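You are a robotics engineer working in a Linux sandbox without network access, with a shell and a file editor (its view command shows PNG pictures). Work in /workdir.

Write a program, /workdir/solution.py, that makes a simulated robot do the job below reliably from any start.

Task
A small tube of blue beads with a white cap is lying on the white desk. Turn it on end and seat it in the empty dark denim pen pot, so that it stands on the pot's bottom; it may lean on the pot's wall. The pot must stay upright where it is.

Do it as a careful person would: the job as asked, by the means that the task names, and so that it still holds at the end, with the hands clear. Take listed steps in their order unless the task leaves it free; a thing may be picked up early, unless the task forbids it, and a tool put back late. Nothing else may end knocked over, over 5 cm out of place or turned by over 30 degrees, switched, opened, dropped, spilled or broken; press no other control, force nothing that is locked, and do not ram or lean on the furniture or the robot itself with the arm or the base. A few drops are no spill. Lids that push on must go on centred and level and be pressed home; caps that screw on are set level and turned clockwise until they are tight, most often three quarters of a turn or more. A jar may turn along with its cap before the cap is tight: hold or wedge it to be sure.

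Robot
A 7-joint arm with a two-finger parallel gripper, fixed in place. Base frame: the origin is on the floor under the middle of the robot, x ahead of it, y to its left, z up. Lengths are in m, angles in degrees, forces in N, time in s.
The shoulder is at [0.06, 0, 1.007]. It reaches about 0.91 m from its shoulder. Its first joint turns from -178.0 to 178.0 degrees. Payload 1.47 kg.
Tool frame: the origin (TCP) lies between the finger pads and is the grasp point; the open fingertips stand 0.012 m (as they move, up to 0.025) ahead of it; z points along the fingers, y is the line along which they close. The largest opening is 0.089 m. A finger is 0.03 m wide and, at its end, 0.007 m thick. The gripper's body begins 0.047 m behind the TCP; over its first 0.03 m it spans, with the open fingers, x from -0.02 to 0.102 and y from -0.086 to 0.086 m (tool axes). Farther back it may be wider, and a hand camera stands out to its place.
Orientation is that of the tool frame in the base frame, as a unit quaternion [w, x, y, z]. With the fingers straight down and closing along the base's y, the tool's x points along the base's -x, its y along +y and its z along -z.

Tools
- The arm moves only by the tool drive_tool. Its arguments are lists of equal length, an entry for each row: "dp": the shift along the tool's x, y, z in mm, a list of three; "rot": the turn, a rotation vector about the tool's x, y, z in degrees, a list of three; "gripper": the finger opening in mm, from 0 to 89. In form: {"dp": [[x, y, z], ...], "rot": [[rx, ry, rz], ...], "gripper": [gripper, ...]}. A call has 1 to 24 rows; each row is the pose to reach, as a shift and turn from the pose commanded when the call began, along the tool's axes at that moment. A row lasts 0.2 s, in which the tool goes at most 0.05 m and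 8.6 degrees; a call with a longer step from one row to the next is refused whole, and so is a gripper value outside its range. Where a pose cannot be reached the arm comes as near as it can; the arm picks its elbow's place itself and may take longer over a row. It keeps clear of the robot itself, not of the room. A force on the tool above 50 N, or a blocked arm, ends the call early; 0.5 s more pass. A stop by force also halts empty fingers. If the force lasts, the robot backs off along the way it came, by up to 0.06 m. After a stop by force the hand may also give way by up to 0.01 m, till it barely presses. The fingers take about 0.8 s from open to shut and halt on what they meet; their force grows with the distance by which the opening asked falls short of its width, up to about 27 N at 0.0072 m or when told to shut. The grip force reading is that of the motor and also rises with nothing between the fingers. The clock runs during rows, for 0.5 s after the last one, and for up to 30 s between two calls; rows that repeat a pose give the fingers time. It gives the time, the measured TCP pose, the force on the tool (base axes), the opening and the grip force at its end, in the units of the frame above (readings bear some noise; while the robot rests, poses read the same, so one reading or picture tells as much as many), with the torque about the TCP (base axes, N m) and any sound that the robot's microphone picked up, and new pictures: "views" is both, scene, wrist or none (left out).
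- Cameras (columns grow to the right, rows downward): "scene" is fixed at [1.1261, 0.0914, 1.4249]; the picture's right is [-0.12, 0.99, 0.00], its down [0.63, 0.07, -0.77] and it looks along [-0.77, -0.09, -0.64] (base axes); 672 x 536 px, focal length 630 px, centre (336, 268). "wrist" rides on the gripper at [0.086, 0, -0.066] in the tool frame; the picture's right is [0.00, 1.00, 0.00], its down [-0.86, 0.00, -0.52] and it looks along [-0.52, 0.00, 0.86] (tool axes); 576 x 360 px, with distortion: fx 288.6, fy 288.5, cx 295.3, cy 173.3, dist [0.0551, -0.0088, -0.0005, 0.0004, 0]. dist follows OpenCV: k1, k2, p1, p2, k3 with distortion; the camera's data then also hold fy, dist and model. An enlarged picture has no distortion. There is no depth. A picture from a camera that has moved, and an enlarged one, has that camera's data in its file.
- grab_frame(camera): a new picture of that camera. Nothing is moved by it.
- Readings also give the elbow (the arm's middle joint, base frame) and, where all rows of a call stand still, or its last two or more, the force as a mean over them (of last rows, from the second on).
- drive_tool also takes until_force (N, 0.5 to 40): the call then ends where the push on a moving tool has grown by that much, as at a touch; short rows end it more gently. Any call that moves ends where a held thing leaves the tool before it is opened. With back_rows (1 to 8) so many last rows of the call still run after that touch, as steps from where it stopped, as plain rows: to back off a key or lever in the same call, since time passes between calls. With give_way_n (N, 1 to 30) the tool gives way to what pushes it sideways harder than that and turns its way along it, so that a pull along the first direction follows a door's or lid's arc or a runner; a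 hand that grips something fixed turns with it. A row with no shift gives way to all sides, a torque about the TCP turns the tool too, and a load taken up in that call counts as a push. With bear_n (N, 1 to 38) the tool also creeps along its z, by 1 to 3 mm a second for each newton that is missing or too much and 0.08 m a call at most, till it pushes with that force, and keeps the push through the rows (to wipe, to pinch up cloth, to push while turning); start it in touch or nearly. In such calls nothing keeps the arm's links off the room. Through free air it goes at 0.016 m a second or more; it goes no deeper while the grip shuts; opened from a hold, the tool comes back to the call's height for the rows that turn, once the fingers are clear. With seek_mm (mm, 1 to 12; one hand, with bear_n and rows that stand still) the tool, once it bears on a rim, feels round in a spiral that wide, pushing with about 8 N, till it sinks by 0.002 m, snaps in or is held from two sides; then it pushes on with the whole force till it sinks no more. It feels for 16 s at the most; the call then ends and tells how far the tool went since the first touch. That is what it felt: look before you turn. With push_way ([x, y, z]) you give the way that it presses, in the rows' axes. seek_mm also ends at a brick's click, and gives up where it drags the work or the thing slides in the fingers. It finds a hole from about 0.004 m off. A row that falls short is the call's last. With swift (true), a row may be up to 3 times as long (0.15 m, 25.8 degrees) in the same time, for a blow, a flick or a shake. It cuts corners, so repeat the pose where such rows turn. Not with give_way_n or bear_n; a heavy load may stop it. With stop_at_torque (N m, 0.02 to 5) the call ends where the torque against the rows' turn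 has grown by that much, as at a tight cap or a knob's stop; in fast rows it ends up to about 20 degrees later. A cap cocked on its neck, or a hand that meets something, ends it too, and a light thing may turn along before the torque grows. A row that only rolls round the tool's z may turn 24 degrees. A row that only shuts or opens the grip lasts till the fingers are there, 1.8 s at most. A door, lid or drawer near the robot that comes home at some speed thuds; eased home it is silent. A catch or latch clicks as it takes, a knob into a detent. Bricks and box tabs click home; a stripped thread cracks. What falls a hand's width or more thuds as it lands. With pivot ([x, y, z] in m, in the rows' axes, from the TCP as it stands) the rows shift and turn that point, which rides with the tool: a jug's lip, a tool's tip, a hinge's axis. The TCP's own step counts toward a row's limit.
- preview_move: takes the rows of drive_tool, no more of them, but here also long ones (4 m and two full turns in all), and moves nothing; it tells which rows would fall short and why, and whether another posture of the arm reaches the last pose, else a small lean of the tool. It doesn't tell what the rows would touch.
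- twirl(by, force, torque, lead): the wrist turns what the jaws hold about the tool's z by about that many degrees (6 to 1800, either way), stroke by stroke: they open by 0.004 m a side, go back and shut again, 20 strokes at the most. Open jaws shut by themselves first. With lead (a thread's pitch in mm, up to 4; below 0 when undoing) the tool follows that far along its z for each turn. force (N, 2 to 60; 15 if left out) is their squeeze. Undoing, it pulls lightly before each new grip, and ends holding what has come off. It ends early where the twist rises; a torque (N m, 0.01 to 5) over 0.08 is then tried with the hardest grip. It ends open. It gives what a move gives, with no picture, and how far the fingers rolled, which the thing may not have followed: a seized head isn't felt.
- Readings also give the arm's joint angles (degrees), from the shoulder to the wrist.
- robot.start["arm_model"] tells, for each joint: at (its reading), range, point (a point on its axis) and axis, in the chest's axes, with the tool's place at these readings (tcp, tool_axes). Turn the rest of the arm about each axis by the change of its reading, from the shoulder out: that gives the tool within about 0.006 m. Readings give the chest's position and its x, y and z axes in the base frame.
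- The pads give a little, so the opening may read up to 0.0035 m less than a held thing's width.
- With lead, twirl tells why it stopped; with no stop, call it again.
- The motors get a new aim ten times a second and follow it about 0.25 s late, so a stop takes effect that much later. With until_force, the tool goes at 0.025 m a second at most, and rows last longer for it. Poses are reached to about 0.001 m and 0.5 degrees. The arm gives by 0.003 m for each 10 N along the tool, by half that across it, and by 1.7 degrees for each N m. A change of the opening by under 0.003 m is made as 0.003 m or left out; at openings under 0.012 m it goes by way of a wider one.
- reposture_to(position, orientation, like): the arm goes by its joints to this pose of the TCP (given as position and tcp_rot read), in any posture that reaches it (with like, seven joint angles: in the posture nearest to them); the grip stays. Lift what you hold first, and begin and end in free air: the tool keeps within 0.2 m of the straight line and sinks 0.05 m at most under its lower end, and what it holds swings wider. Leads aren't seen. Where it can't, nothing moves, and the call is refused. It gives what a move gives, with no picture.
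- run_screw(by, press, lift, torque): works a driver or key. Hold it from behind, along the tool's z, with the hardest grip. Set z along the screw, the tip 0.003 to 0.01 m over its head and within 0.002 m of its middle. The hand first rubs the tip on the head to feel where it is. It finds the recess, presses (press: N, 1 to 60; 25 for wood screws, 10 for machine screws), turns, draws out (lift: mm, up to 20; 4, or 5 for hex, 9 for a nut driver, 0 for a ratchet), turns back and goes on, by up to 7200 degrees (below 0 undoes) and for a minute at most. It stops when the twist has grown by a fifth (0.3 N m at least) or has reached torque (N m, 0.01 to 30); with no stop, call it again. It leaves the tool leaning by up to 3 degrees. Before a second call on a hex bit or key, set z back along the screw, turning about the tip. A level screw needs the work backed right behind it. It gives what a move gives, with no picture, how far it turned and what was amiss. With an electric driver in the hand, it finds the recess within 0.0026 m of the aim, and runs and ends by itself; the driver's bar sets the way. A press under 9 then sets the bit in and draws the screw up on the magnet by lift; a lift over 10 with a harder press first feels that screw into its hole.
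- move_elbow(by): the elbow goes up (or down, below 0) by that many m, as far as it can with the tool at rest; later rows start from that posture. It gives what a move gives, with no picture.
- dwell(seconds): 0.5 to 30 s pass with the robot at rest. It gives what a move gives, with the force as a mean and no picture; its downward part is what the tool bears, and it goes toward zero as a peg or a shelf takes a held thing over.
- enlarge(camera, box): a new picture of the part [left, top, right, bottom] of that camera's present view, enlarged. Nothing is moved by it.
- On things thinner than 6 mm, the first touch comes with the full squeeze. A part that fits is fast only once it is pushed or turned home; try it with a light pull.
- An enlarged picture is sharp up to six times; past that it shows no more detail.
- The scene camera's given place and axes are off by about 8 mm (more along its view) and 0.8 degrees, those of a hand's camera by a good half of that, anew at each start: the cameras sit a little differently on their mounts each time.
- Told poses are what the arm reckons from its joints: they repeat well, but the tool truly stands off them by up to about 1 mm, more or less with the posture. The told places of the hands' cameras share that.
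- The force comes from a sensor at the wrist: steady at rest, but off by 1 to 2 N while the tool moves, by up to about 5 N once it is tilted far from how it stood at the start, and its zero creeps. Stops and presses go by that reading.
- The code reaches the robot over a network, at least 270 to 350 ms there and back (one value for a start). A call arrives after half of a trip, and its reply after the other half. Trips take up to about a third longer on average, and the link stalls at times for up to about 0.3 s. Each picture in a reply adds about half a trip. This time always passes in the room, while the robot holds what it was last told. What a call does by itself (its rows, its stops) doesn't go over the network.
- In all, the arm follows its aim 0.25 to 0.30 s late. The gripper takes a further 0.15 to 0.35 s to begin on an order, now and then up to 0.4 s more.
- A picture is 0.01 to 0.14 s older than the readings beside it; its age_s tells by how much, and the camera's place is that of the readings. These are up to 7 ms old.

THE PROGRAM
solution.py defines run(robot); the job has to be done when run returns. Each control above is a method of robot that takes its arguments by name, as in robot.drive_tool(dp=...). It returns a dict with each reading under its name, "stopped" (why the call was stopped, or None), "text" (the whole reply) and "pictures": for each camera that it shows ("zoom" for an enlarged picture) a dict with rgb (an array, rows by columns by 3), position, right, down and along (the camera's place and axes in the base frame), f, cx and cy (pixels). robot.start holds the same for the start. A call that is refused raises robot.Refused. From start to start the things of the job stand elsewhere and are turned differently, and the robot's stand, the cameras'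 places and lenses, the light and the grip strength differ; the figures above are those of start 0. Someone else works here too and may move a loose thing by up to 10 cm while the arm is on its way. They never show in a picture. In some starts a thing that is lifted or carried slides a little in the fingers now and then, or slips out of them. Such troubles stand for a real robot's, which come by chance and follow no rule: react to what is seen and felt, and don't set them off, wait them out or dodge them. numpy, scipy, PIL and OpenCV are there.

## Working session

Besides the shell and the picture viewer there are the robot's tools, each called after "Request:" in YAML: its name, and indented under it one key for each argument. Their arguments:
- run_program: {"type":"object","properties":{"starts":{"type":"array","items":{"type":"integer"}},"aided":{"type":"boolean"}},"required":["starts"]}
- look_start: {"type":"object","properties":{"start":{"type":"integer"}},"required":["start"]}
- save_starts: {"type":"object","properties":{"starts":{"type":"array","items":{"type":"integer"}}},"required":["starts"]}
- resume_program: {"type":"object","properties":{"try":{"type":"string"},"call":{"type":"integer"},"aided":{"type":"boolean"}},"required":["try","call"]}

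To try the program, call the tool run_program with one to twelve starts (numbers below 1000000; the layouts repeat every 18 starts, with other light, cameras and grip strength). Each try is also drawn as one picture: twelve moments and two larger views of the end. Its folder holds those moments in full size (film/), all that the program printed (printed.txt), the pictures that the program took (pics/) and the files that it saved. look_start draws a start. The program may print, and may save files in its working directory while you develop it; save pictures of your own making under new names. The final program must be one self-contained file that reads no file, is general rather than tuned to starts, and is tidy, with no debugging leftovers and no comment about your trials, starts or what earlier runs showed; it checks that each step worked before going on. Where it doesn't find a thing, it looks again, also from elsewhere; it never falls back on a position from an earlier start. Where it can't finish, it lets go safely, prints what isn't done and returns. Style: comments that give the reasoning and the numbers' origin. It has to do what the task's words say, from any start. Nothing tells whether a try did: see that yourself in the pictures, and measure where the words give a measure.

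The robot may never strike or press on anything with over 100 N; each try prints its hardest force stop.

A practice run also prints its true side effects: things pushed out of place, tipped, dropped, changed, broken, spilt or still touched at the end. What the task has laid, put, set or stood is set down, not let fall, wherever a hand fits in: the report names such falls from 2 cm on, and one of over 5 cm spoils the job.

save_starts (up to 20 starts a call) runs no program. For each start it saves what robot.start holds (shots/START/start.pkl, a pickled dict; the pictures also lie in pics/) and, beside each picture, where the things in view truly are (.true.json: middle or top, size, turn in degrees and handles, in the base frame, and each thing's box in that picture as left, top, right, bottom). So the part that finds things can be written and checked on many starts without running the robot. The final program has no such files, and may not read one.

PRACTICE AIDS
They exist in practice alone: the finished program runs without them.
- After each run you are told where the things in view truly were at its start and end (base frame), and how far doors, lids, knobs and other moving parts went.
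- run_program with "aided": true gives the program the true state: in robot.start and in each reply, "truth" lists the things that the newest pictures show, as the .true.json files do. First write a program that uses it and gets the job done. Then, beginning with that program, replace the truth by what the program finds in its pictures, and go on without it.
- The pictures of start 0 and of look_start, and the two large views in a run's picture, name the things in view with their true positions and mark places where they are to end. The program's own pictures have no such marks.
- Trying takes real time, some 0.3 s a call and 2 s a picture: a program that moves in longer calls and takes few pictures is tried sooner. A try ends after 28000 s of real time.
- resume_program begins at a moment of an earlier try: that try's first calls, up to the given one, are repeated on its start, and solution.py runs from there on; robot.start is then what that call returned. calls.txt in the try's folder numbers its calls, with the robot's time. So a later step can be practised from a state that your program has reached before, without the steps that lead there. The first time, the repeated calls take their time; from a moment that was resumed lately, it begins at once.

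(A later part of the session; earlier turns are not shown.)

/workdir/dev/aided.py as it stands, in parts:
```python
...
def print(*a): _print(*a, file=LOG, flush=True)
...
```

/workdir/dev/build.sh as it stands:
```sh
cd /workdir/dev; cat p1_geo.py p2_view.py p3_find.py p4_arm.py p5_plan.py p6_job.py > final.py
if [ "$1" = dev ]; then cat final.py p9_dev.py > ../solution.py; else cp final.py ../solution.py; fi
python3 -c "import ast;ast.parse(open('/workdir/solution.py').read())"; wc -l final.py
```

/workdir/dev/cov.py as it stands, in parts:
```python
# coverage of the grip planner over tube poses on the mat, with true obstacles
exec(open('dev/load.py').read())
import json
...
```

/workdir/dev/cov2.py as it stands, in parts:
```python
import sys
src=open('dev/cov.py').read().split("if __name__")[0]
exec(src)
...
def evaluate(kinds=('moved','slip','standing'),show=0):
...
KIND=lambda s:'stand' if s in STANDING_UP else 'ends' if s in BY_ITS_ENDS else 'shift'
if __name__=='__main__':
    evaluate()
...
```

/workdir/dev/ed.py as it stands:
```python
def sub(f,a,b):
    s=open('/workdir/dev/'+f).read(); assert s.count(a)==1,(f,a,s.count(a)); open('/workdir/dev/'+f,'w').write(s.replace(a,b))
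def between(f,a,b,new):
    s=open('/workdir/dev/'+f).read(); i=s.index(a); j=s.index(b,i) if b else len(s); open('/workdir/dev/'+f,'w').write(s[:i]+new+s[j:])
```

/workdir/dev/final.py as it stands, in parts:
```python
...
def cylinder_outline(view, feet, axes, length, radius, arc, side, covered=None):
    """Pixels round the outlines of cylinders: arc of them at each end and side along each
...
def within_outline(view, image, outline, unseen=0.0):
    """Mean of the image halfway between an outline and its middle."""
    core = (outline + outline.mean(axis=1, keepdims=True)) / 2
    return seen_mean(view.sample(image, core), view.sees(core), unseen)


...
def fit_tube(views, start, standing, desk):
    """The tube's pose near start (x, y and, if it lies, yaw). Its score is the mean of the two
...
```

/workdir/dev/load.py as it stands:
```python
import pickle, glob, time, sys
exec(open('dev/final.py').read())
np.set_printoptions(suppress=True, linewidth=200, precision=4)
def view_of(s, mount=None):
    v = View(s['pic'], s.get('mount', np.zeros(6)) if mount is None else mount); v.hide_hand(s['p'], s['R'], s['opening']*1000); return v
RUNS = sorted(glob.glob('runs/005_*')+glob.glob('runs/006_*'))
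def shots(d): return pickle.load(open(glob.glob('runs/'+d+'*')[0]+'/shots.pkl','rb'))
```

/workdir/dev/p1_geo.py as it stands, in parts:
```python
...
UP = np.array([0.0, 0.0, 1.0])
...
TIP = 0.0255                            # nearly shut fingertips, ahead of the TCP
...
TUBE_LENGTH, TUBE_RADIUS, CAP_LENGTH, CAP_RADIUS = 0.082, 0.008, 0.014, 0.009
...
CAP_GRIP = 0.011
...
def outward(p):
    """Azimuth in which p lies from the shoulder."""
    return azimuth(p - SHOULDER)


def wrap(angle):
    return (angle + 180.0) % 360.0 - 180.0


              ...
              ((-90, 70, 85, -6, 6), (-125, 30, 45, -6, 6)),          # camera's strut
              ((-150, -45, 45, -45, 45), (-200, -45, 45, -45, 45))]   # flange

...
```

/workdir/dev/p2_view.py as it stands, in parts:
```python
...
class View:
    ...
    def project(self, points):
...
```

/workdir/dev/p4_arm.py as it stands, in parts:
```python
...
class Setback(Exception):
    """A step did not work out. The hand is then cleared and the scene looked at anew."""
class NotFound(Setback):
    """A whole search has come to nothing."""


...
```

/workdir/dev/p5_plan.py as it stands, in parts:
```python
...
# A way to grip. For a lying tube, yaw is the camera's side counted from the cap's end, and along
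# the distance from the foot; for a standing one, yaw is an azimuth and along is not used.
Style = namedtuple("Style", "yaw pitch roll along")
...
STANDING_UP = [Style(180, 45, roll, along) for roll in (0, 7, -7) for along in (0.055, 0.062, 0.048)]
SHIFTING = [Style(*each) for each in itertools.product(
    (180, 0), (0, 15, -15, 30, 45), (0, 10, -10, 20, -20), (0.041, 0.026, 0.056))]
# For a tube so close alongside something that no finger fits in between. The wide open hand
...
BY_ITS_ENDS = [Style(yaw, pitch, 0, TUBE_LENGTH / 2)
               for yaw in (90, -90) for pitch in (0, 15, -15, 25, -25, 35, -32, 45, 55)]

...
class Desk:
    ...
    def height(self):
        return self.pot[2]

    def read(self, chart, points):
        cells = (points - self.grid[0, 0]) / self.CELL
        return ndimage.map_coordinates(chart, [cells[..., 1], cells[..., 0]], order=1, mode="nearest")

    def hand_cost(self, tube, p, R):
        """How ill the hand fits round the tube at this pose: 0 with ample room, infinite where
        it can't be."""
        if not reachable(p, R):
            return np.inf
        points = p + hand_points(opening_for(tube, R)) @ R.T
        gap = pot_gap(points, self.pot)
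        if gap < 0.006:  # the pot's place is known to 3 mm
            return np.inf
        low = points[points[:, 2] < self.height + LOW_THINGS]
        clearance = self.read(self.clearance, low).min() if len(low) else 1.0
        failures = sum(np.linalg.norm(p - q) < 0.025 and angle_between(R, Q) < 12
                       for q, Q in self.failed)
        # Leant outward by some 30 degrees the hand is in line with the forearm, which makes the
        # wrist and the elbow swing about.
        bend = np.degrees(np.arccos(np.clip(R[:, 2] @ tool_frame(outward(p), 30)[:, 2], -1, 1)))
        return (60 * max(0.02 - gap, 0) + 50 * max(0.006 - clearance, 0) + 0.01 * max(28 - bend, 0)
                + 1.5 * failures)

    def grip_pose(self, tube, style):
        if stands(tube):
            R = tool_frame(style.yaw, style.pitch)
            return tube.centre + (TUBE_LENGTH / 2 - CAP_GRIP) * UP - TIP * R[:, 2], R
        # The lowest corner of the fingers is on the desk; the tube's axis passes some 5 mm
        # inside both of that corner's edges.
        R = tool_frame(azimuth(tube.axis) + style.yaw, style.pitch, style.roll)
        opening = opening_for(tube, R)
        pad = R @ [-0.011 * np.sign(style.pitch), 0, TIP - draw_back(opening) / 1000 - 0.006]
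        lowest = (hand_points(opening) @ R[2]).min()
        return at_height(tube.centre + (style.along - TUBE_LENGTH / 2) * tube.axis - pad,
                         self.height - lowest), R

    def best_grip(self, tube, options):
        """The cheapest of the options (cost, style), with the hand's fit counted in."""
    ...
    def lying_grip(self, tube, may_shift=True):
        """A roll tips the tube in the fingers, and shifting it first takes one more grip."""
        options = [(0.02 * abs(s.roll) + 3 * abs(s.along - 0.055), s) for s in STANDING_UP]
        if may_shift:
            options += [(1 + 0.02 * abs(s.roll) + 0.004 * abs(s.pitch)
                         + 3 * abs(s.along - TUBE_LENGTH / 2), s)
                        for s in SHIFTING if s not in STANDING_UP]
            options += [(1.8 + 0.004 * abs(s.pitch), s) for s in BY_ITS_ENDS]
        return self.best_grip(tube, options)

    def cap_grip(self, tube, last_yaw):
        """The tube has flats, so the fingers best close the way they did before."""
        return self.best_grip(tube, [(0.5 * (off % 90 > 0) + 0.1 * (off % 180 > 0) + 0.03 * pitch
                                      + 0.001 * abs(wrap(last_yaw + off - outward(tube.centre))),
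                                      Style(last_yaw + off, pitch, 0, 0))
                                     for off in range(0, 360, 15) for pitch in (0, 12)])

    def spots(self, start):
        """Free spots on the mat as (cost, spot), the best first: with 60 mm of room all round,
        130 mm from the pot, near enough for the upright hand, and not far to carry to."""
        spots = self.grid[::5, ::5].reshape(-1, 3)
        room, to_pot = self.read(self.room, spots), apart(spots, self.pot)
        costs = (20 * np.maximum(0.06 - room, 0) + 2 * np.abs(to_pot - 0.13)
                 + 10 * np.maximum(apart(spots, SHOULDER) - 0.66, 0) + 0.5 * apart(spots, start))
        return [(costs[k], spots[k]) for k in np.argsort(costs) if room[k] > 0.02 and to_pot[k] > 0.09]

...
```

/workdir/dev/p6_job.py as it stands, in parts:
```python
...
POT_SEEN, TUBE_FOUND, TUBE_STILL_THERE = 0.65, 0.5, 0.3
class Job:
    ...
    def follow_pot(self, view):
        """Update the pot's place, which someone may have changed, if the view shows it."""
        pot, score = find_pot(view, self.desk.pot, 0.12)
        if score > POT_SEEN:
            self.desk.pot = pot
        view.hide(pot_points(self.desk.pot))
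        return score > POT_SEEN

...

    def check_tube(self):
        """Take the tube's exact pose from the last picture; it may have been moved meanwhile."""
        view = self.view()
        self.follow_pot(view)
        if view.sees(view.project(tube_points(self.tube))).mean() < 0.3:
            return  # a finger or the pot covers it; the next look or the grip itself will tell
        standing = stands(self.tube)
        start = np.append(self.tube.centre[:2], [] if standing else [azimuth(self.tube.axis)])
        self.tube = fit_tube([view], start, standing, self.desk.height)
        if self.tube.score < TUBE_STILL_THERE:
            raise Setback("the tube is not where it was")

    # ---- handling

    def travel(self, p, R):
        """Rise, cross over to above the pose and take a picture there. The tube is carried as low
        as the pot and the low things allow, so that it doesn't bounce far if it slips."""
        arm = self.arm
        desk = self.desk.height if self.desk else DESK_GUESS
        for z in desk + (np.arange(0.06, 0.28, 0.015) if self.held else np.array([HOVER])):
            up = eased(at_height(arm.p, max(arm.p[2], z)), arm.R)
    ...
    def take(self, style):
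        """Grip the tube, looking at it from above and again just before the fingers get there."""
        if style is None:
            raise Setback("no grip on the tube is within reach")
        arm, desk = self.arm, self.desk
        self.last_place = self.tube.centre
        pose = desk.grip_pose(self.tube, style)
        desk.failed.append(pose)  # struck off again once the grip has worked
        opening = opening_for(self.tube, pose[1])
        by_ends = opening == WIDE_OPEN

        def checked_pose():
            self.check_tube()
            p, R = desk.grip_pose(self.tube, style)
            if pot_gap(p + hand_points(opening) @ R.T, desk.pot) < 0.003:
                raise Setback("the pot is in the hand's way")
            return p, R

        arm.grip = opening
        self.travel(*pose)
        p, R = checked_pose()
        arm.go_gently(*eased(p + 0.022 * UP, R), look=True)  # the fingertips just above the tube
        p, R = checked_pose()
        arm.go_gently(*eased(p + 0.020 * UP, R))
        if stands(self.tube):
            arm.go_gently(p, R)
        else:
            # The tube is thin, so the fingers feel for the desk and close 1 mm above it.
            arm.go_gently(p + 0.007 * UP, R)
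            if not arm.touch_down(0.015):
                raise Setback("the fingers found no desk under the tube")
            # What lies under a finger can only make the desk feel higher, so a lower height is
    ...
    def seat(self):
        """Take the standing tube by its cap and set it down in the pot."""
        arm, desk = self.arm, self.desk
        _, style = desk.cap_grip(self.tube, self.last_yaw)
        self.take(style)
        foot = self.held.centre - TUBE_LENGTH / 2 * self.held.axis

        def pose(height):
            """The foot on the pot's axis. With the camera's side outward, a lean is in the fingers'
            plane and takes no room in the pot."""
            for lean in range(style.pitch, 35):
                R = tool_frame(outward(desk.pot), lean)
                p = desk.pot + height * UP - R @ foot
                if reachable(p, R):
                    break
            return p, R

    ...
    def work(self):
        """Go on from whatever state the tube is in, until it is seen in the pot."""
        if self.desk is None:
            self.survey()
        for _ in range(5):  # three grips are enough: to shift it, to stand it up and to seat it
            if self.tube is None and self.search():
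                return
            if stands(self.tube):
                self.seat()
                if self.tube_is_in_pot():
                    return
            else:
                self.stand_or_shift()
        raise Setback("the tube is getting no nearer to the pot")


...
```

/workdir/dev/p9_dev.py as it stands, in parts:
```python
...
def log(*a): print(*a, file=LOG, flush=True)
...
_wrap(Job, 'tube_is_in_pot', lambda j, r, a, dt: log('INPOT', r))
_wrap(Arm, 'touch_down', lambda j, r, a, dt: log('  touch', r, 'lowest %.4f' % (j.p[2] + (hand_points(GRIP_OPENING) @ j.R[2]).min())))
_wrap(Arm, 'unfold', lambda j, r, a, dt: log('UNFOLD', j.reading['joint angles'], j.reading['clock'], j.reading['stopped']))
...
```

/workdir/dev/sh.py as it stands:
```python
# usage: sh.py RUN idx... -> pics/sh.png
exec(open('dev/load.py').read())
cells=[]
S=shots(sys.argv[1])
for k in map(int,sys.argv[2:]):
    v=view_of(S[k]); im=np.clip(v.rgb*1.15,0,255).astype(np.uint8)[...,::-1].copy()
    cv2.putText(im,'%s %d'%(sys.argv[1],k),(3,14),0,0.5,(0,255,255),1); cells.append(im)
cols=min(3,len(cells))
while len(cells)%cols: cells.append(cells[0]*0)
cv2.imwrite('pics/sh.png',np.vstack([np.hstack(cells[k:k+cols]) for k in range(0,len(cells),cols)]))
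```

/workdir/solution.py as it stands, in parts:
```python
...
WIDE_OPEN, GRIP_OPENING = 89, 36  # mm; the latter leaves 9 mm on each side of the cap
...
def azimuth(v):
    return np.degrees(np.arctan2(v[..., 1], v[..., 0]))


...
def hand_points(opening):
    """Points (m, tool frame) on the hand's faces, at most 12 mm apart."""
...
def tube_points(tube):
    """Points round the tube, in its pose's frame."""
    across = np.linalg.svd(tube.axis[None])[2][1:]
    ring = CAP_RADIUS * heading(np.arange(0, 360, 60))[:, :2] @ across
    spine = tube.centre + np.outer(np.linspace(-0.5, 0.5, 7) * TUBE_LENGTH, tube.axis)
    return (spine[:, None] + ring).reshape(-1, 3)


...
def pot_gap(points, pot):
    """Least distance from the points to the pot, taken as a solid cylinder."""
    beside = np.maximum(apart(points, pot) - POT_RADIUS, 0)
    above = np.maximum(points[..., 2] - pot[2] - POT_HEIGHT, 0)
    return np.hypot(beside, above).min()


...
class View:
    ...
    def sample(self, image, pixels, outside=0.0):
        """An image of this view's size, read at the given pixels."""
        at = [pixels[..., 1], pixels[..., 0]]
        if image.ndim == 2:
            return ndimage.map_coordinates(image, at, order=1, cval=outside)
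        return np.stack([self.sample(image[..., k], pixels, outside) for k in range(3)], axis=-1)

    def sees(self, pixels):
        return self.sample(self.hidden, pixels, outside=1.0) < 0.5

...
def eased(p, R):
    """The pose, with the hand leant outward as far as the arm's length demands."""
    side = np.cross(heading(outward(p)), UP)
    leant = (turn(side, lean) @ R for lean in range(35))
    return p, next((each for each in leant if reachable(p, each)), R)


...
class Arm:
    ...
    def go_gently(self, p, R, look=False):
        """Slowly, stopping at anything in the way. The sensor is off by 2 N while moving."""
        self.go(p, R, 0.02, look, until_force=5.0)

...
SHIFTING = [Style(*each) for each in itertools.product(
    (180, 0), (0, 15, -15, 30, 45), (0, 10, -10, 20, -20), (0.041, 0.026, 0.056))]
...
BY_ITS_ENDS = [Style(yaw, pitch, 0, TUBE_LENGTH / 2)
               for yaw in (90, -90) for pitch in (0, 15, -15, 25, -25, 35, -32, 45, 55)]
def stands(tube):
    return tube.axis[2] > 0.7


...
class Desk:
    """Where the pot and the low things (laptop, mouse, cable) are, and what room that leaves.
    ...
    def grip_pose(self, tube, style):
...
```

```bash
cd /workdir && python3 - <<'E'
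exec(open('dev/ed.py').read())
sub('p5_plan.py',"(180, 0), (0, 15, -15, 30, 45), (0, 10, -10, 20, -20), (0.041, 0.026, 0.056))]",
 "(180, 0), (0, 15, -15, 30, -30, 45, 55), (0, 10, -10, 20, -20),\n    (0.041, 0.026, 0.056, 0.008, 0.074))]")
sub('p5_plan.py',"SHIFTING = [Style","# The pitch is limited by the camera and by the box on the hand's back, which near the desk.\nSHIFTING = [Style")
sub('p5_plan.py',"(0, 15, -15, 25, -25, 35, -32, 45, 55)]","(0, 15, -15, 30, -30, 45, 55)]")
sub('p5_plan.py',"+ 3 * abs(s.along - TUBE_LENGTH / 2), s)","+ 5 * abs(s.along - TUBE_LENGTH / 2), s)")
sub('p5_plan.py',"""        if gap < 0.006:  # the pot's place is known to 3 mm
            return np.inf
""","""        if gap < 0.002:
            return np.inf
        # The pot's place is known to 3 mm, so a gap under 6 mm is a last resort.
        tight = 60 * max(0.02 - gap, 0) + 500 * max(0.006 - gap, 0)
""")
sub('p5_plan.py',"""        return (60 * max(0.02 - gap, 0) + 50 * max(0.006 - clearance, 0) + 0.01 * max(28 - bend, 0)
                + 1.5 * failures)
""","""        return tight + 50 * max(0.006 - clearance, 0) + 0.01 * max(28 - bend, 0) + 1.5 * failures
""")
sub('p6_job.py',"desk.pot) < 0.003:","desk.pot) < 0.001:")
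sub('p1_geo.py',"((-150, -45, 45, -45, 45), (-200, -45, 45, -45, 45))]   # flange","((-150, -45, 45, -45, 45), (-280, -45, 45, -45, 45))]   # flange and wrist")
# cap grips off the pads' middle
sub('p5_plan.py',"""the distance from the foot; for a standing one, yaw is an azimuth and along is not used.""",
"""the distance from the foot; for a standing one, yaw is an azimuth and along is how far the cap
# is off the pads' middle.""")
sub('p5_plan.py',"""            return tube.centre + (TUBE_LENGTH / 2 - CAP_GRIP) * UP - TIP * R[:, 2], R
""","""            return tube.centre + (TUBE_LENGTH / 2 - CAP_GRIP) * UP - R @ [style.along, 0, TIP], R
""")
between('p5_plan.py',"    def cap_grip(self","    def spots(self",'''    def cap_grip(self, tube, last_yaw):
        """The tube has flats, so the fingers best close the way they did before. Right beside
        the pot, the pads can only get the cap near their edge."""
        options = [(0.5 * (off % 90 > 0) + 0.1 * (off % 180 > 0) + 0.03 * pitch + 100 * abs(along)
                    + 0.001 * abs(wrap(last_yaw + off - outward(tube.centre))),
                    Style(last_yaw + off, pitch, 0, along))
                   for off in range(0, 360, 15)
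                   for pitch, along in ((0, 0), (12, 0), (0, 0.008), (0, -0.008))]
        return self.best_grip(tube, options)

''')
sub('p6_job.py',"""        foot = self.held.centre - TUBE_LENGTH / 2 * self.held.axis
""","""        foot = self.held.centre - TUBE_LENGTH / 2 * self.held.axis - [style.along, 0, 0]
""")
sub('p6_job.py',"""            \"\"\"The foot on the pot's axis. With the camera's side outward, a lean is in the fingers'
            plane and takes no room in the pot.\"\"\"""","""            \"\"\"The fingers centred in the pot and the tube's foot at this height. With the camera's
            side outward, a lean is in the fingers' plane and takes no room in the pot.\"\"\"""")
E
bash dev/build.sh; python3 - <<'E'
import sys; sys.argv=['x']
src=open('/workdir/dev/cov2.py').read().split("if __name__=='__main__':")[0].replace('''split("if __name__")[0]''','''split("if __"+"name__")[0]''')
import os; os.chdir('/workdir')
src=open('dev/cov2.py').read(); src=src[:src.rindex("if __name__")]
exec(src)
evaluate(show=8)
E
```

```text
1161 final.py
moved {'shift': 238, 'stand': 200, 'shift+retry': 2, 'ends': 5, 'blocked': 2, 'none': 3}
    blocked L1 pot 65 low 7 reach 0.74 rel 58
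    none L4 pot 4 low 22 reach 0.65 rel -100
    none L15 pot 3 low 41 reach 0.63 rel 100
    blocked L15 pot 11 low 20 reach 0.65 rel 112
    none L15 pot 8 low 35 reach 0.64 rel 106
slip {'shift': 271, 'stand': 173, 'shift+retry': 2, 'blocked': 1, 'ends': 2, 'none': 1}
    blocked L0 pot 4 low 21 reach 0.63 rel 88
    none L14 pot 10 low 30 reach 0.69 rel -58
standing {'shift': 450}
    
```

```bash
cd /workdir && python3 - <<'E'
exec(open('dev/ed.py').read())
sub('p6_job.py','raise Setback("no grip on the tube is within reach")','raise NotFound("no grip on the tube is within reach")')
sub('p4_arm.py','"""A whole search has come to nothing."""','"""A whole search, for a thing or for a grip, has come to nothing."""')
E
cat > dev/p9_force.py <<'E'


# ======== development: force the rarely used grips
import random, zlib
_lying, _cap = Desk.lying_grip, Desk.cap_grip
TODO = []
def _forced(self, tube, may_shift=True):
    if may_shift and TODO:
        kind = TODO.pop(0)
        opts = [(0.0, s) for s in BY_ITS_ENDS + SHIFTING if kind(s)]
        best = self.best_grip(tube, [(random.random() * 0.1, s) for _, s in opts])
        log('FORCED', best)
        if best[0] < 1.0: return best
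        return _forced(self, tube)
    return _lying(self, tube, may_shift)
Desk.lying_grip = _forced
def _capf(self, tube, last_yaw):
    c, s = _cap(self, tube, last_yaw)
    return (c, s) if s is None or s.pitch else (c, s._replace(along=random.choice((0.008, -0.008))))
Desk.cap_grip = _capf
_run2 = run
def run(robot):
    random.seed(zlib.crc32(robot.start['pictures']['wrist']['rgb'].tobytes()))
    ends = [lambda s, q=q: s.yaw % 180 and s.pitch == q for q in (0, 15, -15, 30, -30, 45, 55)]
    other = [lambda s, q=q: s.yaw % 180 == 0 and s.pitch == q and s.along in (0.008, 0.074) for q in (-30, 55, 45, 0)]
    TODO.extend(random.sample(ends, 2) + random.sample(other, 1))
    _run2(robot)
E
bash dev/build.sh dev; cp solution.py dev/sol_dev.py
```

```text
1161 final.py
```

Request:
run_program:
  starts: [9844,2137]
  aided: true

```text
start 9844: the program ran to its end; ended at 176 s after 69 calls; force stops 0; side effects: none; picture: runs/015_start9844/film.png
truly, at the start (base frame, m): tube of seed beads middle [0.412, 0.431, 0.751], turned -126.0 degrees; denim pen pot middle [0.503, 0.458, 0.805], turned -47.0 degrees; newspaper middle [0.799, -0.063, 0.896], its own corners [[0.847, 0.16, 0.896], [0.574, -0.104, 0.896], [0.751, -0.287, 0.897], [1.024, -0.023, 0.897]], 100% lying open
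truly, at the end (base frame, m): tube of seed beads middle [0.501, 0.457, 0.787], turned -45.0 degrees; denim pen pot middle [0.503, 0.458, 0.805], turned -47.0 degrees; desk mat middle [0.558, 0.449, 0.741], turned -43.0 degrees; laptop lid middle [0.672, 0.566, 0.767], turned to -0.0 degrees (shut 0.0, open 105.0); mouse middle [0.649, 0.266, 0.759], turned -30.0 degrees; laptop middle [0.672, 0.566, 0.75], turned -47.0 degrees; laptop cord middle [0.434, 0.698, 0.747]
truly, parts that move: laptop lid turns from 0 (shut) to 105 (open) degrees: -0 at the start, -0 to -0 on the way, -0 at the end; stapler arm turns from 0 (shut) to 7 (open) degrees: -0 at the start, -0 to -0 on the way, -0 at the end; printer output tray slides from 0 (shut) to 85 (open) mm: 75 at the start, 75 to 75 on the way, 75 at the end
The tube is in the pot.

start 2137: the program ran to its end; ended at 142 s after 57 calls; force stops 0; side effects: none; picture: runs/015_start2137/film.png
truly, at the start (base frame, m): tube of seed beads middle [0.448, 0.413, 0.751], turned -140.0 degrees; denim pen pot middle [0.631, 0.334, 0.805], turned -127.0 degrees
truly, at the end (base frame, m): tube of seed beads middle [0.63, 0.334, 0.787], turned -59.0 degrees; denim pen pot middle [0.631, 0.334, 0.805], turned -127.0 degrees; mouse middle [0.684, 0.231, 0.759], turned -30.0 degrees; desk mat middle [0.594, 0.413, 0.741], turned -43.0 degrees; laptop lid middle [0.707, 0.531, 0.767], turned to -0.0 degrees (shut 0.0, open 105.0); laptop middle [0.707, 0.531, 0.75], turned -47.0 degrees; printer output tray middle [0.76, 0.025, 0.761], slid to 0.075 (shut 0.0, open 0.085)
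truly, parts that move: laptop lid turns from 0 (shut) to 105 (open) degrees: -0 at the start, -0 to -0 on the way, -0 at the end; stapler arm turns from 0 (shut) to 7 (open) degrees: -0 at the start, -0 to -0 on the way, -0 at the end; printer output tray slides from 0 (shut) to 85 (open) mm: 75 at the start, 75 to 75 on the way, 75 at the end
Setback: the tube is not where it was.
The tube is in the pot.
```

```bash
cd /workdir && cat dev/lg.sh; for r in 9844 2137; do grep -v "view\|  pot\|UNFOLD\|take:" runs/015_start$r/log.txt | cut -c1-200 | head -24; echo; done; python3 - <<'E'
import cv2,glob,numpy as np
fs=sorted(glob.glob('runs/014_start2137/pics/*wrist.png'))[5:14]
ims=[cv2.imread(f) for f in fs]
for im,f in zip(ims,fs): cv2.putText(im,f[-13:],(3,14),0,0.5,(0,255,255),1)
cv2.imwrite('pics/sh.png',cv2.resize(np.vstack([np.hstack(ims[k:k+3]) for k in (0,3,6)]),None,fx=0.75,fy=0.75,interpolation=cv2.INTER_AREA))
E
```

```text
for d in "$@"; do for e in /workdir/runs/$d*; do echo "== $(basename $e)"; grep -v "  pot \|  view\|  touch True\|LETGO\|CLEARED" $e/log.txt | cut -c1-190; done; done
SURVEY desk 0.7437 mount [-0.2  2.3 -3. ] [-0.13  0.04  0.01] pot [0.5022 0.4577 0.7437] tube [0.4117 0.431  0.7527] yaw -34 z 0.00 sc 0.88 ERR [-0.3 -0.   1.7] cpu 13.7
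  check [0.4124 0.4316 0.7527] yaw -36 z 0.00 sc 0.90  ERR [0.4 0.6 1.7]
  check [0.413  0.4307 0.7527] yaw -36 z 0.00 sc 0.83  ERR [ 1.  -0.3  1.7]
  touch True lowest 0.7422
TAKE (180.0, 0.0, 0.0, 0.008) open 16.0 held [-0.0332 -0.      0.0158] [-1.      0.      0.0019]
    true tube [0.412, 0.431, 0.751] tilt 0 in hand [-32.2  -0.7  17.2] pot [0.503, 0.458, 0.805] tcp [0.3862 0.4503 0.7681] [-0.04, -0.04, 0.01]
  place (array([0.5866, 0.3707, 0.7685]), 43) cpu 1.7
  touch True lowest 0.7432
LOWER err -0.5 at [0.5866 0.3697 0.768 ] force [0.2, 0.1, 0.6]
    true tube [0.58, 0.338, 0.751] tilt 0 in hand [-32.3   0.1  17.1] pot [0.503, 0.458, 0.805] tcp [0.5866 0.3697 0.768 ] [-0.03, 0.01, 0.01]
LETGO [0.5797 0.3372 0.7523] yaw -102 z 0.00 sc 1.00
  check [0.58   0.3387 0.7523] yaw -102 z 0.00 sc 0.74  ERR [-0.   0.7  1.3]
  check [0.5806 0.3381 0.7523] yaw -100 z 0.00 sc 0.75  ERR [0.6 0.1 1.3]
  touch True lowest 0.7416
TAKE (180.0, 45.0, 0.0, 0.055) open 16.0 held [-0.0002  0.      0.0278] [-0.7063  0.     -0.7079]
    true tube [0.58, 0.338, 0.751] tilt 0 in hand [-0.7 -0.5 28. ] pot [0.503, 0.458, 0.805] tcp [0.5771 0.3189 0.7713] [-0.03, -0.02, 0.0]
  place (array([0.5612, 0.3185, 0.8042]), -118) cpu 0.8
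  touch True lowest 0.7740
LOWER err -1.3 at [0.5615 0.3182 0.8029] force [-0.2, 0.3, 0.0]
    true tube [0.56, 0.338, 0.783] tilt 90 in hand [-0.   0.1 28.1] pot [0.503, 0.458, 0.805] tcp [0.5615 0.3182 0.8029] [0.03, -0.04, -0.01]
LETGO [0.5601 0.3378 0.7833] yaw 24 z 1.00 sc 1.00
  check [0.5598 0.3385 0.7836] yaw 0 z 1.00 sc 0.45  ERR [-0.2  0.5  0.6]
  check [0.5598 0.3382 0.7836] yaw 0 z 1.00 sc 0.67  ERR [-0.2  0.2  0.6]
TAKE (93.735, 0.0, 0.0, 0.0) open 16.0 held [0.0001 0.     0.0554] [-0.0001  0.     -1.    ]

SURVEY desk 0.7463 mount [ 4.8 -2.5 -7.3] [-0.16  0.21 -0.45] pot [0.6302 0.336  0.7463] tube [0.4463 0.4155 0.7553] yaw -51 z 0.00 sc 0.90 ERR [-1.7  2.5  4.3] cpu 11.4
  check [0.4476 0.4148 0.7553] yaw -50 z 0.00 sc 0.92  ERR [-0.4  1.8  4.3]
  check [0.4473 0.4148 0.7553] yaw -50 z 0.00 sc 0.93  ERR [-0.7  1.8  4.3]
  touch True lowest 0.7428
TAKE (180.0, 45.0, -7.0, 0.048) open 16.1 held [-0.0072 -0.      0.0255] [-0.7039 -0.     -0.7103]
    true tube [0.448, 0.413, 0.752] tilt 7 in hand [-9.1 -1.3 24.7] pot [0.631, 0.334, 0.805] tcp [0.4537 0.4033 0.7758] [-0.17, -0.09, 0.05]
  place (array([0.495 , 0.4028, 0.8002]), 73) cpu 0.7
  touch True lowest 0.7688
LOWER err -2.5 at [0.4951 0.4033 0.7977] force [0.6, -0.9, 0.6]
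    true tube [0.506, 0.381, 0.783] tilt 90 in hand [-7.3  0.3 27.9] pot [0.631, 0.334, 0.805] tcp [0.4951 0.4033 0.7977] [0.1, 0.02, -0.01]
LETGO [0.505  0.3825 0.7847] yaw 8 z 1.00 sc 1.00
   ! check_tube: the tube is not where it was
CLEARED [0.5051 0.382  0.9184]
SEARCH False [0.5041 0.3828 0.7848] yaw 0 z 1.00 sc 0.71  ERR [-0.9  1.8  1.8] cpu 0.7
  check [0.5034 0.3831 0.7848] yaw 0 z 1.00 sc 0.55  ERR [-1.6  2.1  1.8]
  check [0.5034 0.3834 0.7848] yaw 0 z 1.00 sc 0.68  ERR [-1.6  2.4  1.8]
TAKE (295.706, 0.0, 0.0, 0.0) open 16.1 held [-0.0001  0.      0.0557] [ 0.  0. -1.]
    true tube [0.505, 0.381, 0.783] tilt 90 in hand [ 2.7 -0.1 57.5] pot [0.631, 0.334, 0.805] tcp [0.5037 0.3834 0.8405] [-0.02, -0.02, -0.01]
  touch True lowest 0.8207
LOWER err 0.0 at [0.6301 0.3369 0.8455] force [0.0, 0.3, 0.9]
    true tube [0.631, 0.334, 0.787] tilt 90 in hand [-0.7  2.8 58.5] pot [0.631, 0.334, 0.805] tcp [0.6301 0.3369 0.8455] [-0.06, -0.06, 0.0]
  area 278
INPOT True
```

View /workdir/pics/sh.png

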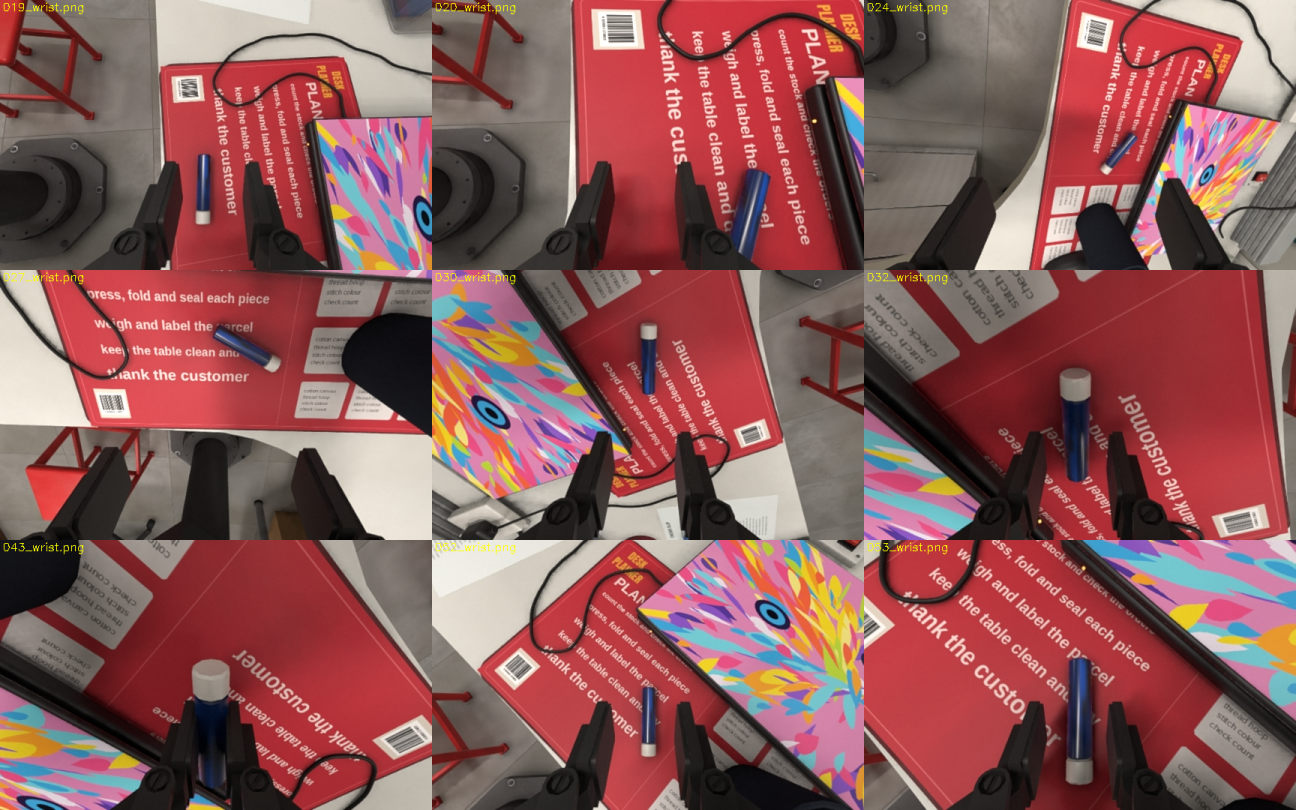

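Request:
resume_program:
  try: "014_start9844"
  call: 20
  aided: true

```text
start 9844: the program ran to its end; ended at 341 s after 118 calls; force stops 0; side effects: none; picture: runs/016_start9844/film.png
truly, at the start (base frame, m): tube of seed beads middle [0.412, 0.431, 0.751], turned -126.0 degrees; denim pen pot middle [0.503, 0.458, 0.805], turned -47.0 degrees; newspaper middle [0.799, -0.063, 0.896], its own corners [[0.847, 0.16, 0.896], [0.574, -0.104, 0.896], [0.751, -0.287, 0.897], [1.024, -0.023, 0.897]], 100% lying open
truly, at the end (base frame, m): tube of seed beads middle [0.503, 0.459, 0.787], turned -44.0 degrees; denim pen pot middle [0.503, 0.458, 0.805], turned -47.0 degrees; desk mat middle [0.558, 0.448, 0.741], turned -43.0 degrees; laptop lid middle [0.672, 0.566, 0.767], turned to -0.0 degrees (shut 0.0, open 105.0); mouse middle [0.649, 0.266, 0.759], turned -30.0 degrees; laptop middle [0.672, 0.566, 0.75], turned -47.0 degrees; laptop cord middle [0.434, 0.698, 0.747]
truly, parts that move: laptop lid turns from 0 (shut) to 105 (open) degrees: -0 at the start, -0 to -0 on the way, -0 at the end; stapler arm turns from 0 (shut) to 7 (open) degrees: -0 at the start, -0 to -0 on the way, -0 at the end; printer output tray slides from 0 (shut) to 85 (open) mm: 75 at the start, 75 to 75 on the way, 75 at the end; printer power key slides from 0 (shut) to 3 (open) mm: -0 at the start, -0 to -0 on the way, -0 at the end; printer copy key slides from 0 (shut) to 3 (open) mm: -0 at the start, -0 to -0 on the way, -0 at the end; print head slides from 0 (shut) to 180 (open) mm: 0 at the start, 0 to 0 on the way, 0 at the end
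Setback: the tube slipped out of the fingers.
Setback: the tube slipped out of the fingers.
The tube is in the pot.
```

```bash
cd /workdir && grep -B3 "not where" runs/015_start2137/log.txt | cut -c1-150 | head -5; python3 dev/sh.py 015_start2137 7 8 10; ls runs | tail -2; grep -v "view\|  pot\|UNFOLD\|take:" runs/016_*/log.txt | cut -c1-200 | head -14
```

```text
LETGO [0.505  0.3825 0.7847] yaw 8 z 1.00 sc 1.00
  view 6 t=83 p [0.5052 0.3819 0.9185] j [ 66  28 -32  92  16  65 -85]
  pot True [0.633  0.3352 0.7438]
   ! check_tube: the tube is not where it was
   ! take: the tube is not where it was
015_start9844
016_start9844
SURVEY desk 0.7440 mount [-0.2  2.6 -3.2] [-0.1   0.06  0.03] pot [0.5022 0.4575 0.744 ] tube [0.459 0.412 0.753] yaw -35 z 0.00 sc 0.90 ERR [-0.  1.  2.] cpu 15.5
  check [0.459  0.4117 0.753 ] yaw -35 z 0.00 sc 0.91  ERR [-0.   0.7  2. ]
  check [0.459  0.4105 0.753 ] yaw -38 z 0.00 sc 0.77  ERR [-0.  -0.5  2. ]
  touch True lowest 0.7347
TAKE (90.0, 55.0, 0.0, 0.041) open 82.6 held [-0.0101 -0.      0.0085] [0. 1. 0.]
    true tube [0.46, 0.41, 0.751] tilt 0 in hand [-10.6   0.6   9.1] pot [0.503, 0.458, 0.805] tcp [0.4587 0.4093 0.7649] [-0.02, -0.04, -0.06]
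  place (array([0.5629, 0.3476, 0.7661]), 15) cpu 0.1
  touch True lowest 0.7397
LOWER err 0.9 at [0.5634 0.3478 0.767 ] force [-0.3, 0.1, 0.5]
    true tube [0.565, 0.349, 0.752] tilt 2 in hand [-11.2   0.4  10.1] pot [0.503, 0.458, 0.805] tcp [0.5634 0.3478 0.767 ] [0.0, 0.0, -0.05]
LETGO [0.5642 0.3487 0.7538] yaw -40 z 0.00 sc 1.00
  check [0.5658 0.3503 0.7517] yaw -38 z 0.00 sc 0.84  ERR [0.8 1.3 0.7]
  check [0.5651 0.3506 0.7517] yaw -38 z 0.00 sc 0.88  ERR [0.1 1.6 0.7]
  touch True lowest 0.7417
```

View /workdir/pics/sh.png

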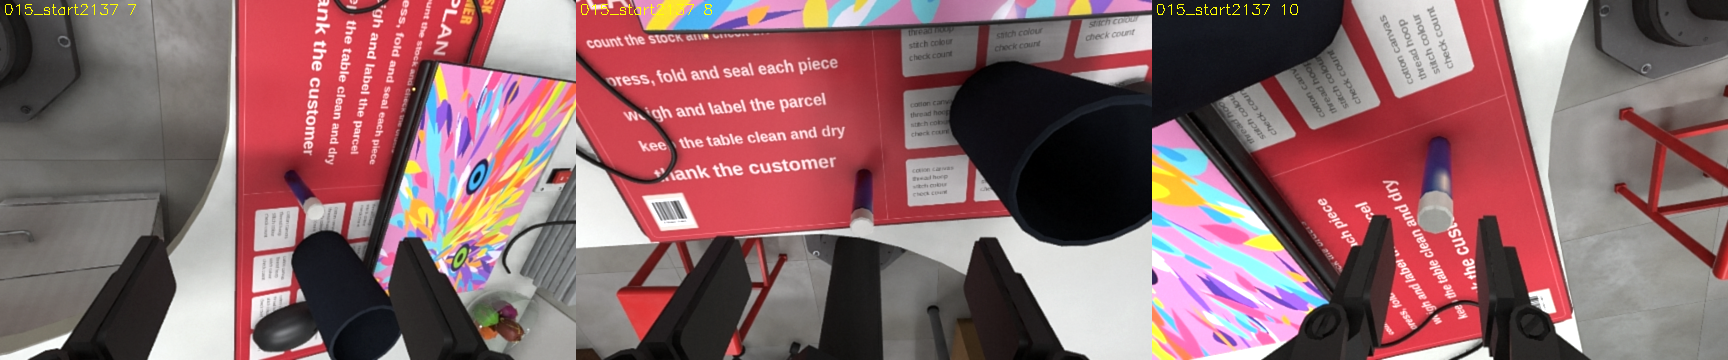

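```bash
cd /workdir && grep -v "view\|  pot\|UNFOLD\|take:\|check \|touch\|true tube" runs/016_*/log.txt | cut -c1-170 | tail -22; python3 - <<'E'
exec(open('dev/load.py').read())
cells=[]
for run in ['015_start2137','015_start9844','016_start9844']+['012_start%d'%k for k in (18,19,20,22,23,24,25,26,27)]:
    S=shots(run); L=open(glob.glob('runs/'+run+'*')[0]+'/log.txt').read().split('\n')
    for i,l in enumerate(L):
        if l.startswith('LETGO') and 'z 1.00' in l:
            c=np.array(l[l.index('[')+1:l.index(']')].split(),float)
            k=int([m for m in L[i:] if m.startswith('  view')][0].split()[1])
            v=view_of(S[k]); t=fit_tube([v],c[:2],True,c[2]-0.041)
            px=v.project(c).astype(int)
            feet=t.centre[None]-0.041*UP
            body=cylinder_outline(v,feet,UP[None],0.068,TUBE_RADIUS,6,7,covered=1); cap=cylinder_outline(v,feet+0.068*UP,UP[None],CAP_LENGTH,CAP_RADIUS,6,2,covered=0)
            print(run,k,'%.2f'%t.score,np.round(1000*(t.centre-c),1),'blue %.2f white %.2f'%(within_outline(v,v.blue,body)[0],within_outline(v,v.white,cap)[0]))
            im=np.clip(v.rgb*1.15,0,255).astype(np.uint8)[...,::-1]
            im=cv2.resize(np.pad(im,((50,50),(50,50),(0,0)))[px[1]:px[1]+100,px[0]+15:px[0]+85],None,fx=3,fy=3,interpolation=cv2.INTER_CUBIC)
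            cv2.putText(im,'%.2f'%t.score,(3,14),0,0.5,(0,255,255),1); cells.append(im)
cells=cells[:14]
while len(cells)<14: cells.append(cells[0]*0)
cv2.imwrite('pics/sh.png',np.vstack([np.hstack(cells[:7]),np.hstack(cells[7:])]))
E
```

```text
TAKE (180.0, 45.0, 0.0, 0.055) open 16.0 held [-0.0003 -0.      0.028 ] [-0.7074 -0.     -0.7068]
  place (array([0.5536, 0.3276, 0.8046]), 149) cpu 1.0
   ! go [0.5536 0.3276 0.8627] at [0.5574 0.3279 0.8624] ang 12.0 [64.1, 21.4, -32.3, 123.8, -38.5, 7.8, -103.9] [0.1, -0.3, 0.5] 0.0 stopped in row 14: the held thing le
CLEARED [0.5572 0.3278 0.9178]
SEARCH False [0.6147 0.3565 0.7517] yaw 3 z 0.00 sc 0.87  ERR [0.7 0.5 0.7] cpu 0.5
TAKE (0.0, 0.0, 0.0, 0.041) open 16.0 held [-0.0002  0.      0.0164] [ 1.    -0.     0.004]
  place (array([0.5738, 0.3483, 0.7694]), -75) cpu 0.5
LOWER err -1.3 at [0.574  0.348  0.7681] force [-0.4, 0.0, 0.5]
LETGO [0.5738 0.3482 0.7517] yaw -41 z -0.00 sc 1.00
TAKE (180.0, 45.0, 0.0, 0.055) open 16.0 held [ 0.     -0.      0.0278] [-0.7095  0.     -0.7047]
  place (array([0.3649, 0.5045, 0.8046]), 103) cpu 0.5
   ! go [0.588  0.3353 0.9677] at [0.5877 0.3347 0.9664] ang 0.3 [15.8, 55.3, 4.1, 41.7, 35.9, 104.7, -117.7] [0.2, 0.3, -0.1] 0.0 stopped in row 7: the held thing left t
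CLEARED [0.5877 0.3347 0.9664]
SEARCH False [0.5766 0.347  0.7517] yaw -41 z 0.00 sc 0.75  ERR [-0.4  0.   0.7] cpu 0.7
TAKE (180.0, 45.0, 0.0, 0.055) open 16.0 held [ 0.0003 -0.      0.0282] [-0.7098  0.     -0.7044]
  place (array([0.3839, 0.5099, 0.8051]), 118) cpu 0.4
LOWER err 0.7 at [0.3837 0.5095 0.8058] force [0.0, 0.2, 0.7]
LETGO [0.4034 0.508  0.7856] yaw 51 z 1.00 sc 1.00
TAKE (356.349, 0.0, 0.0, 0.0) open 16.0 held [0.0002 0.     0.055 ] [ 0.0019 -0.     -1.    ]
LOWER err 4.0 at [0.5024 0.4579 0.8477] force [0.0, -0.2, 0.5]
  area 280
INPOT True
015_start2137 6 0.26 [-3.4  0.   0. ] blue 0.37 white 1.00
015_start9844 8 0.44 [-0.3  0.3  0. ] blue 0.64 white 1.00
016_start9844 18 0.60 [1.6 0.  0. ] blue 0.68 white 1.00
012_start18 6 0.58 [ 0.  -1.2  0. ] blue 0.50 white 1.00
012_start19 8 0.50 [-0.6 -0.6  0. ] blue 0.57 white 1.00
012_start20 6 0.56 [ 0.9 -1.6  0. ] blue 0.76 white 1.00
012_start22 12 0.58 [-0.9 -0.9  0. ] blue 0.78 white 1.00
012_start23 6 0.59 [ 0.6 -0.3  0. ] blue 0.73 white 1.00
012_start24 12 0.52 [0.9 0.  0. ] blue 0.76 white 1.00
012_start25 6 0.54 [0.3 0.6 0. ] blue 0.60 white 1.00
012_start26 6 0.56 [0.3 0.  0. ] blue 0.76 white 1.00
012_start26 18 0.59 [0.6 0.3 0. ] blue 0.82 white 1.00
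012_start27 8 0.58 [-0.3 -0.3  0. ] blue 0.78 white 1.00
```

View /workdir/pics/sh.png

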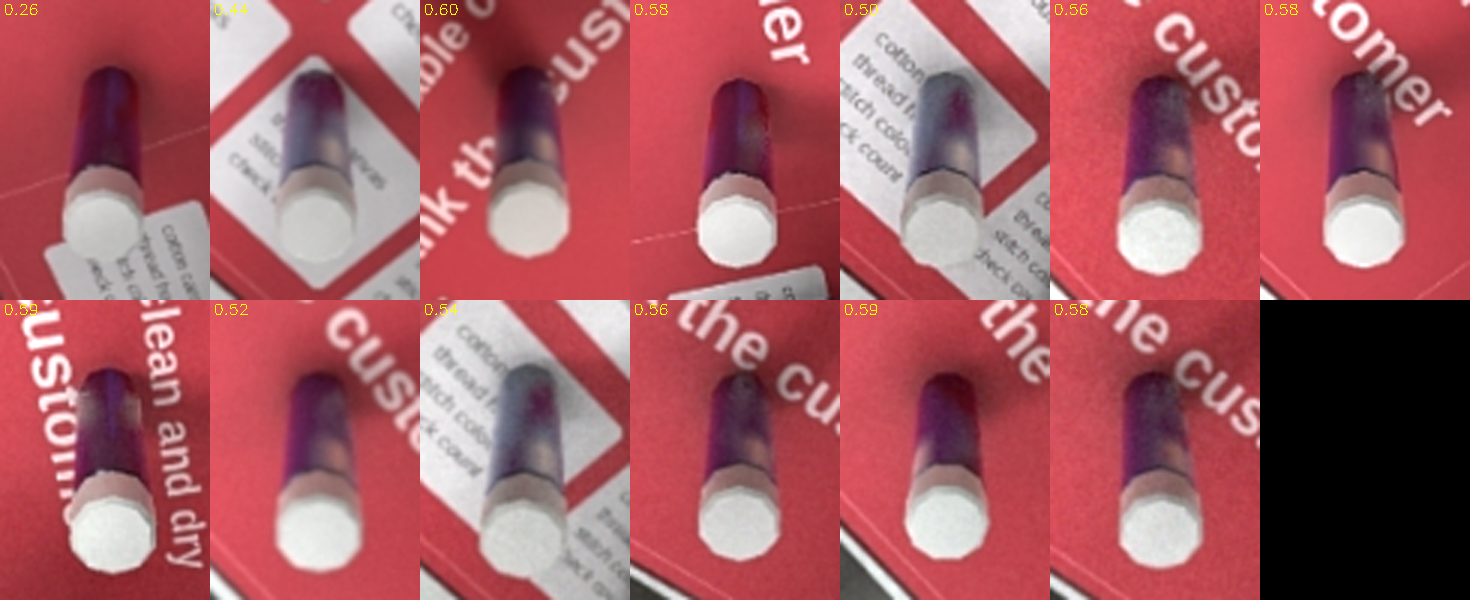

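```bash
cd /workdir && python3 - <<'E'
exec(open('dev/ed.py').read())
between('p6_job.py',"    def check_tube(self):","    # ---- handling",'''    def check_tube(self):
        """Take the tube's exact pose from the last picture; it may have been moved meanwhile."""
        view = self.view()
        self.follow_pot(view)
        if view.sees(view.project(tube_points(self.tube))).mean() < 0.3:
            return  # a finger or the pot covers it; the grip itself will tell
        standing = stands(self.tube)
        start = np.append(self.tube.centre[:2], [] if standing else [azimuth(self.tube.axis)])
        self.tube = fit_tube([view], start, standing, self.desk.height)
        if self.tube.score < TUBE_STILL_THERE:
            raise Setback("the tube is not where it was")

''')
sub('p6_job.py','"""Grip the tube, looking at it from above and again just before the fingers get there."""',
 '"""Grip the tube, looking at the pot from above and at the tube from close by."""')
between('p6_job.py',"        def checked_pose():","        arm.go_gently(*eased(p + 0.020",'''        def present_pose():
            p, R = desk.grip_pose(self.tube, style)
            if pot_gap(p + hand_points(opening) @ R.T, desk.pot) < 0.001:
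                raise Setback("the pot is in the hand's way")
            return p, R

        arm.grip = opening
        self.travel(*pose)
        self.follow_pot(self.view())
        p, R = present_pose()
        arm.go_gently(*eased(p + 0.022 * UP, R), look=True)  # the fingertips just above the tube
        self.check_tube()
        p, R = present_pose()
''')
sub('p9_dev.py',"(hand_points(GRIP_OPENING) @ j.R[2])","(hand_points(round(j.opening)) @ j.R[2])")
sub('p6_job.py',"for _ in range(5):  # three","for _ in range(5):  # three")
E
bash dev/build.sh dev; cat dev/p9_force.py >> solution.py; sed -i 's/for _ in range(5):  # three/for _ in range(9):  # three/' solution.py
```

```text
1162 final.py
```

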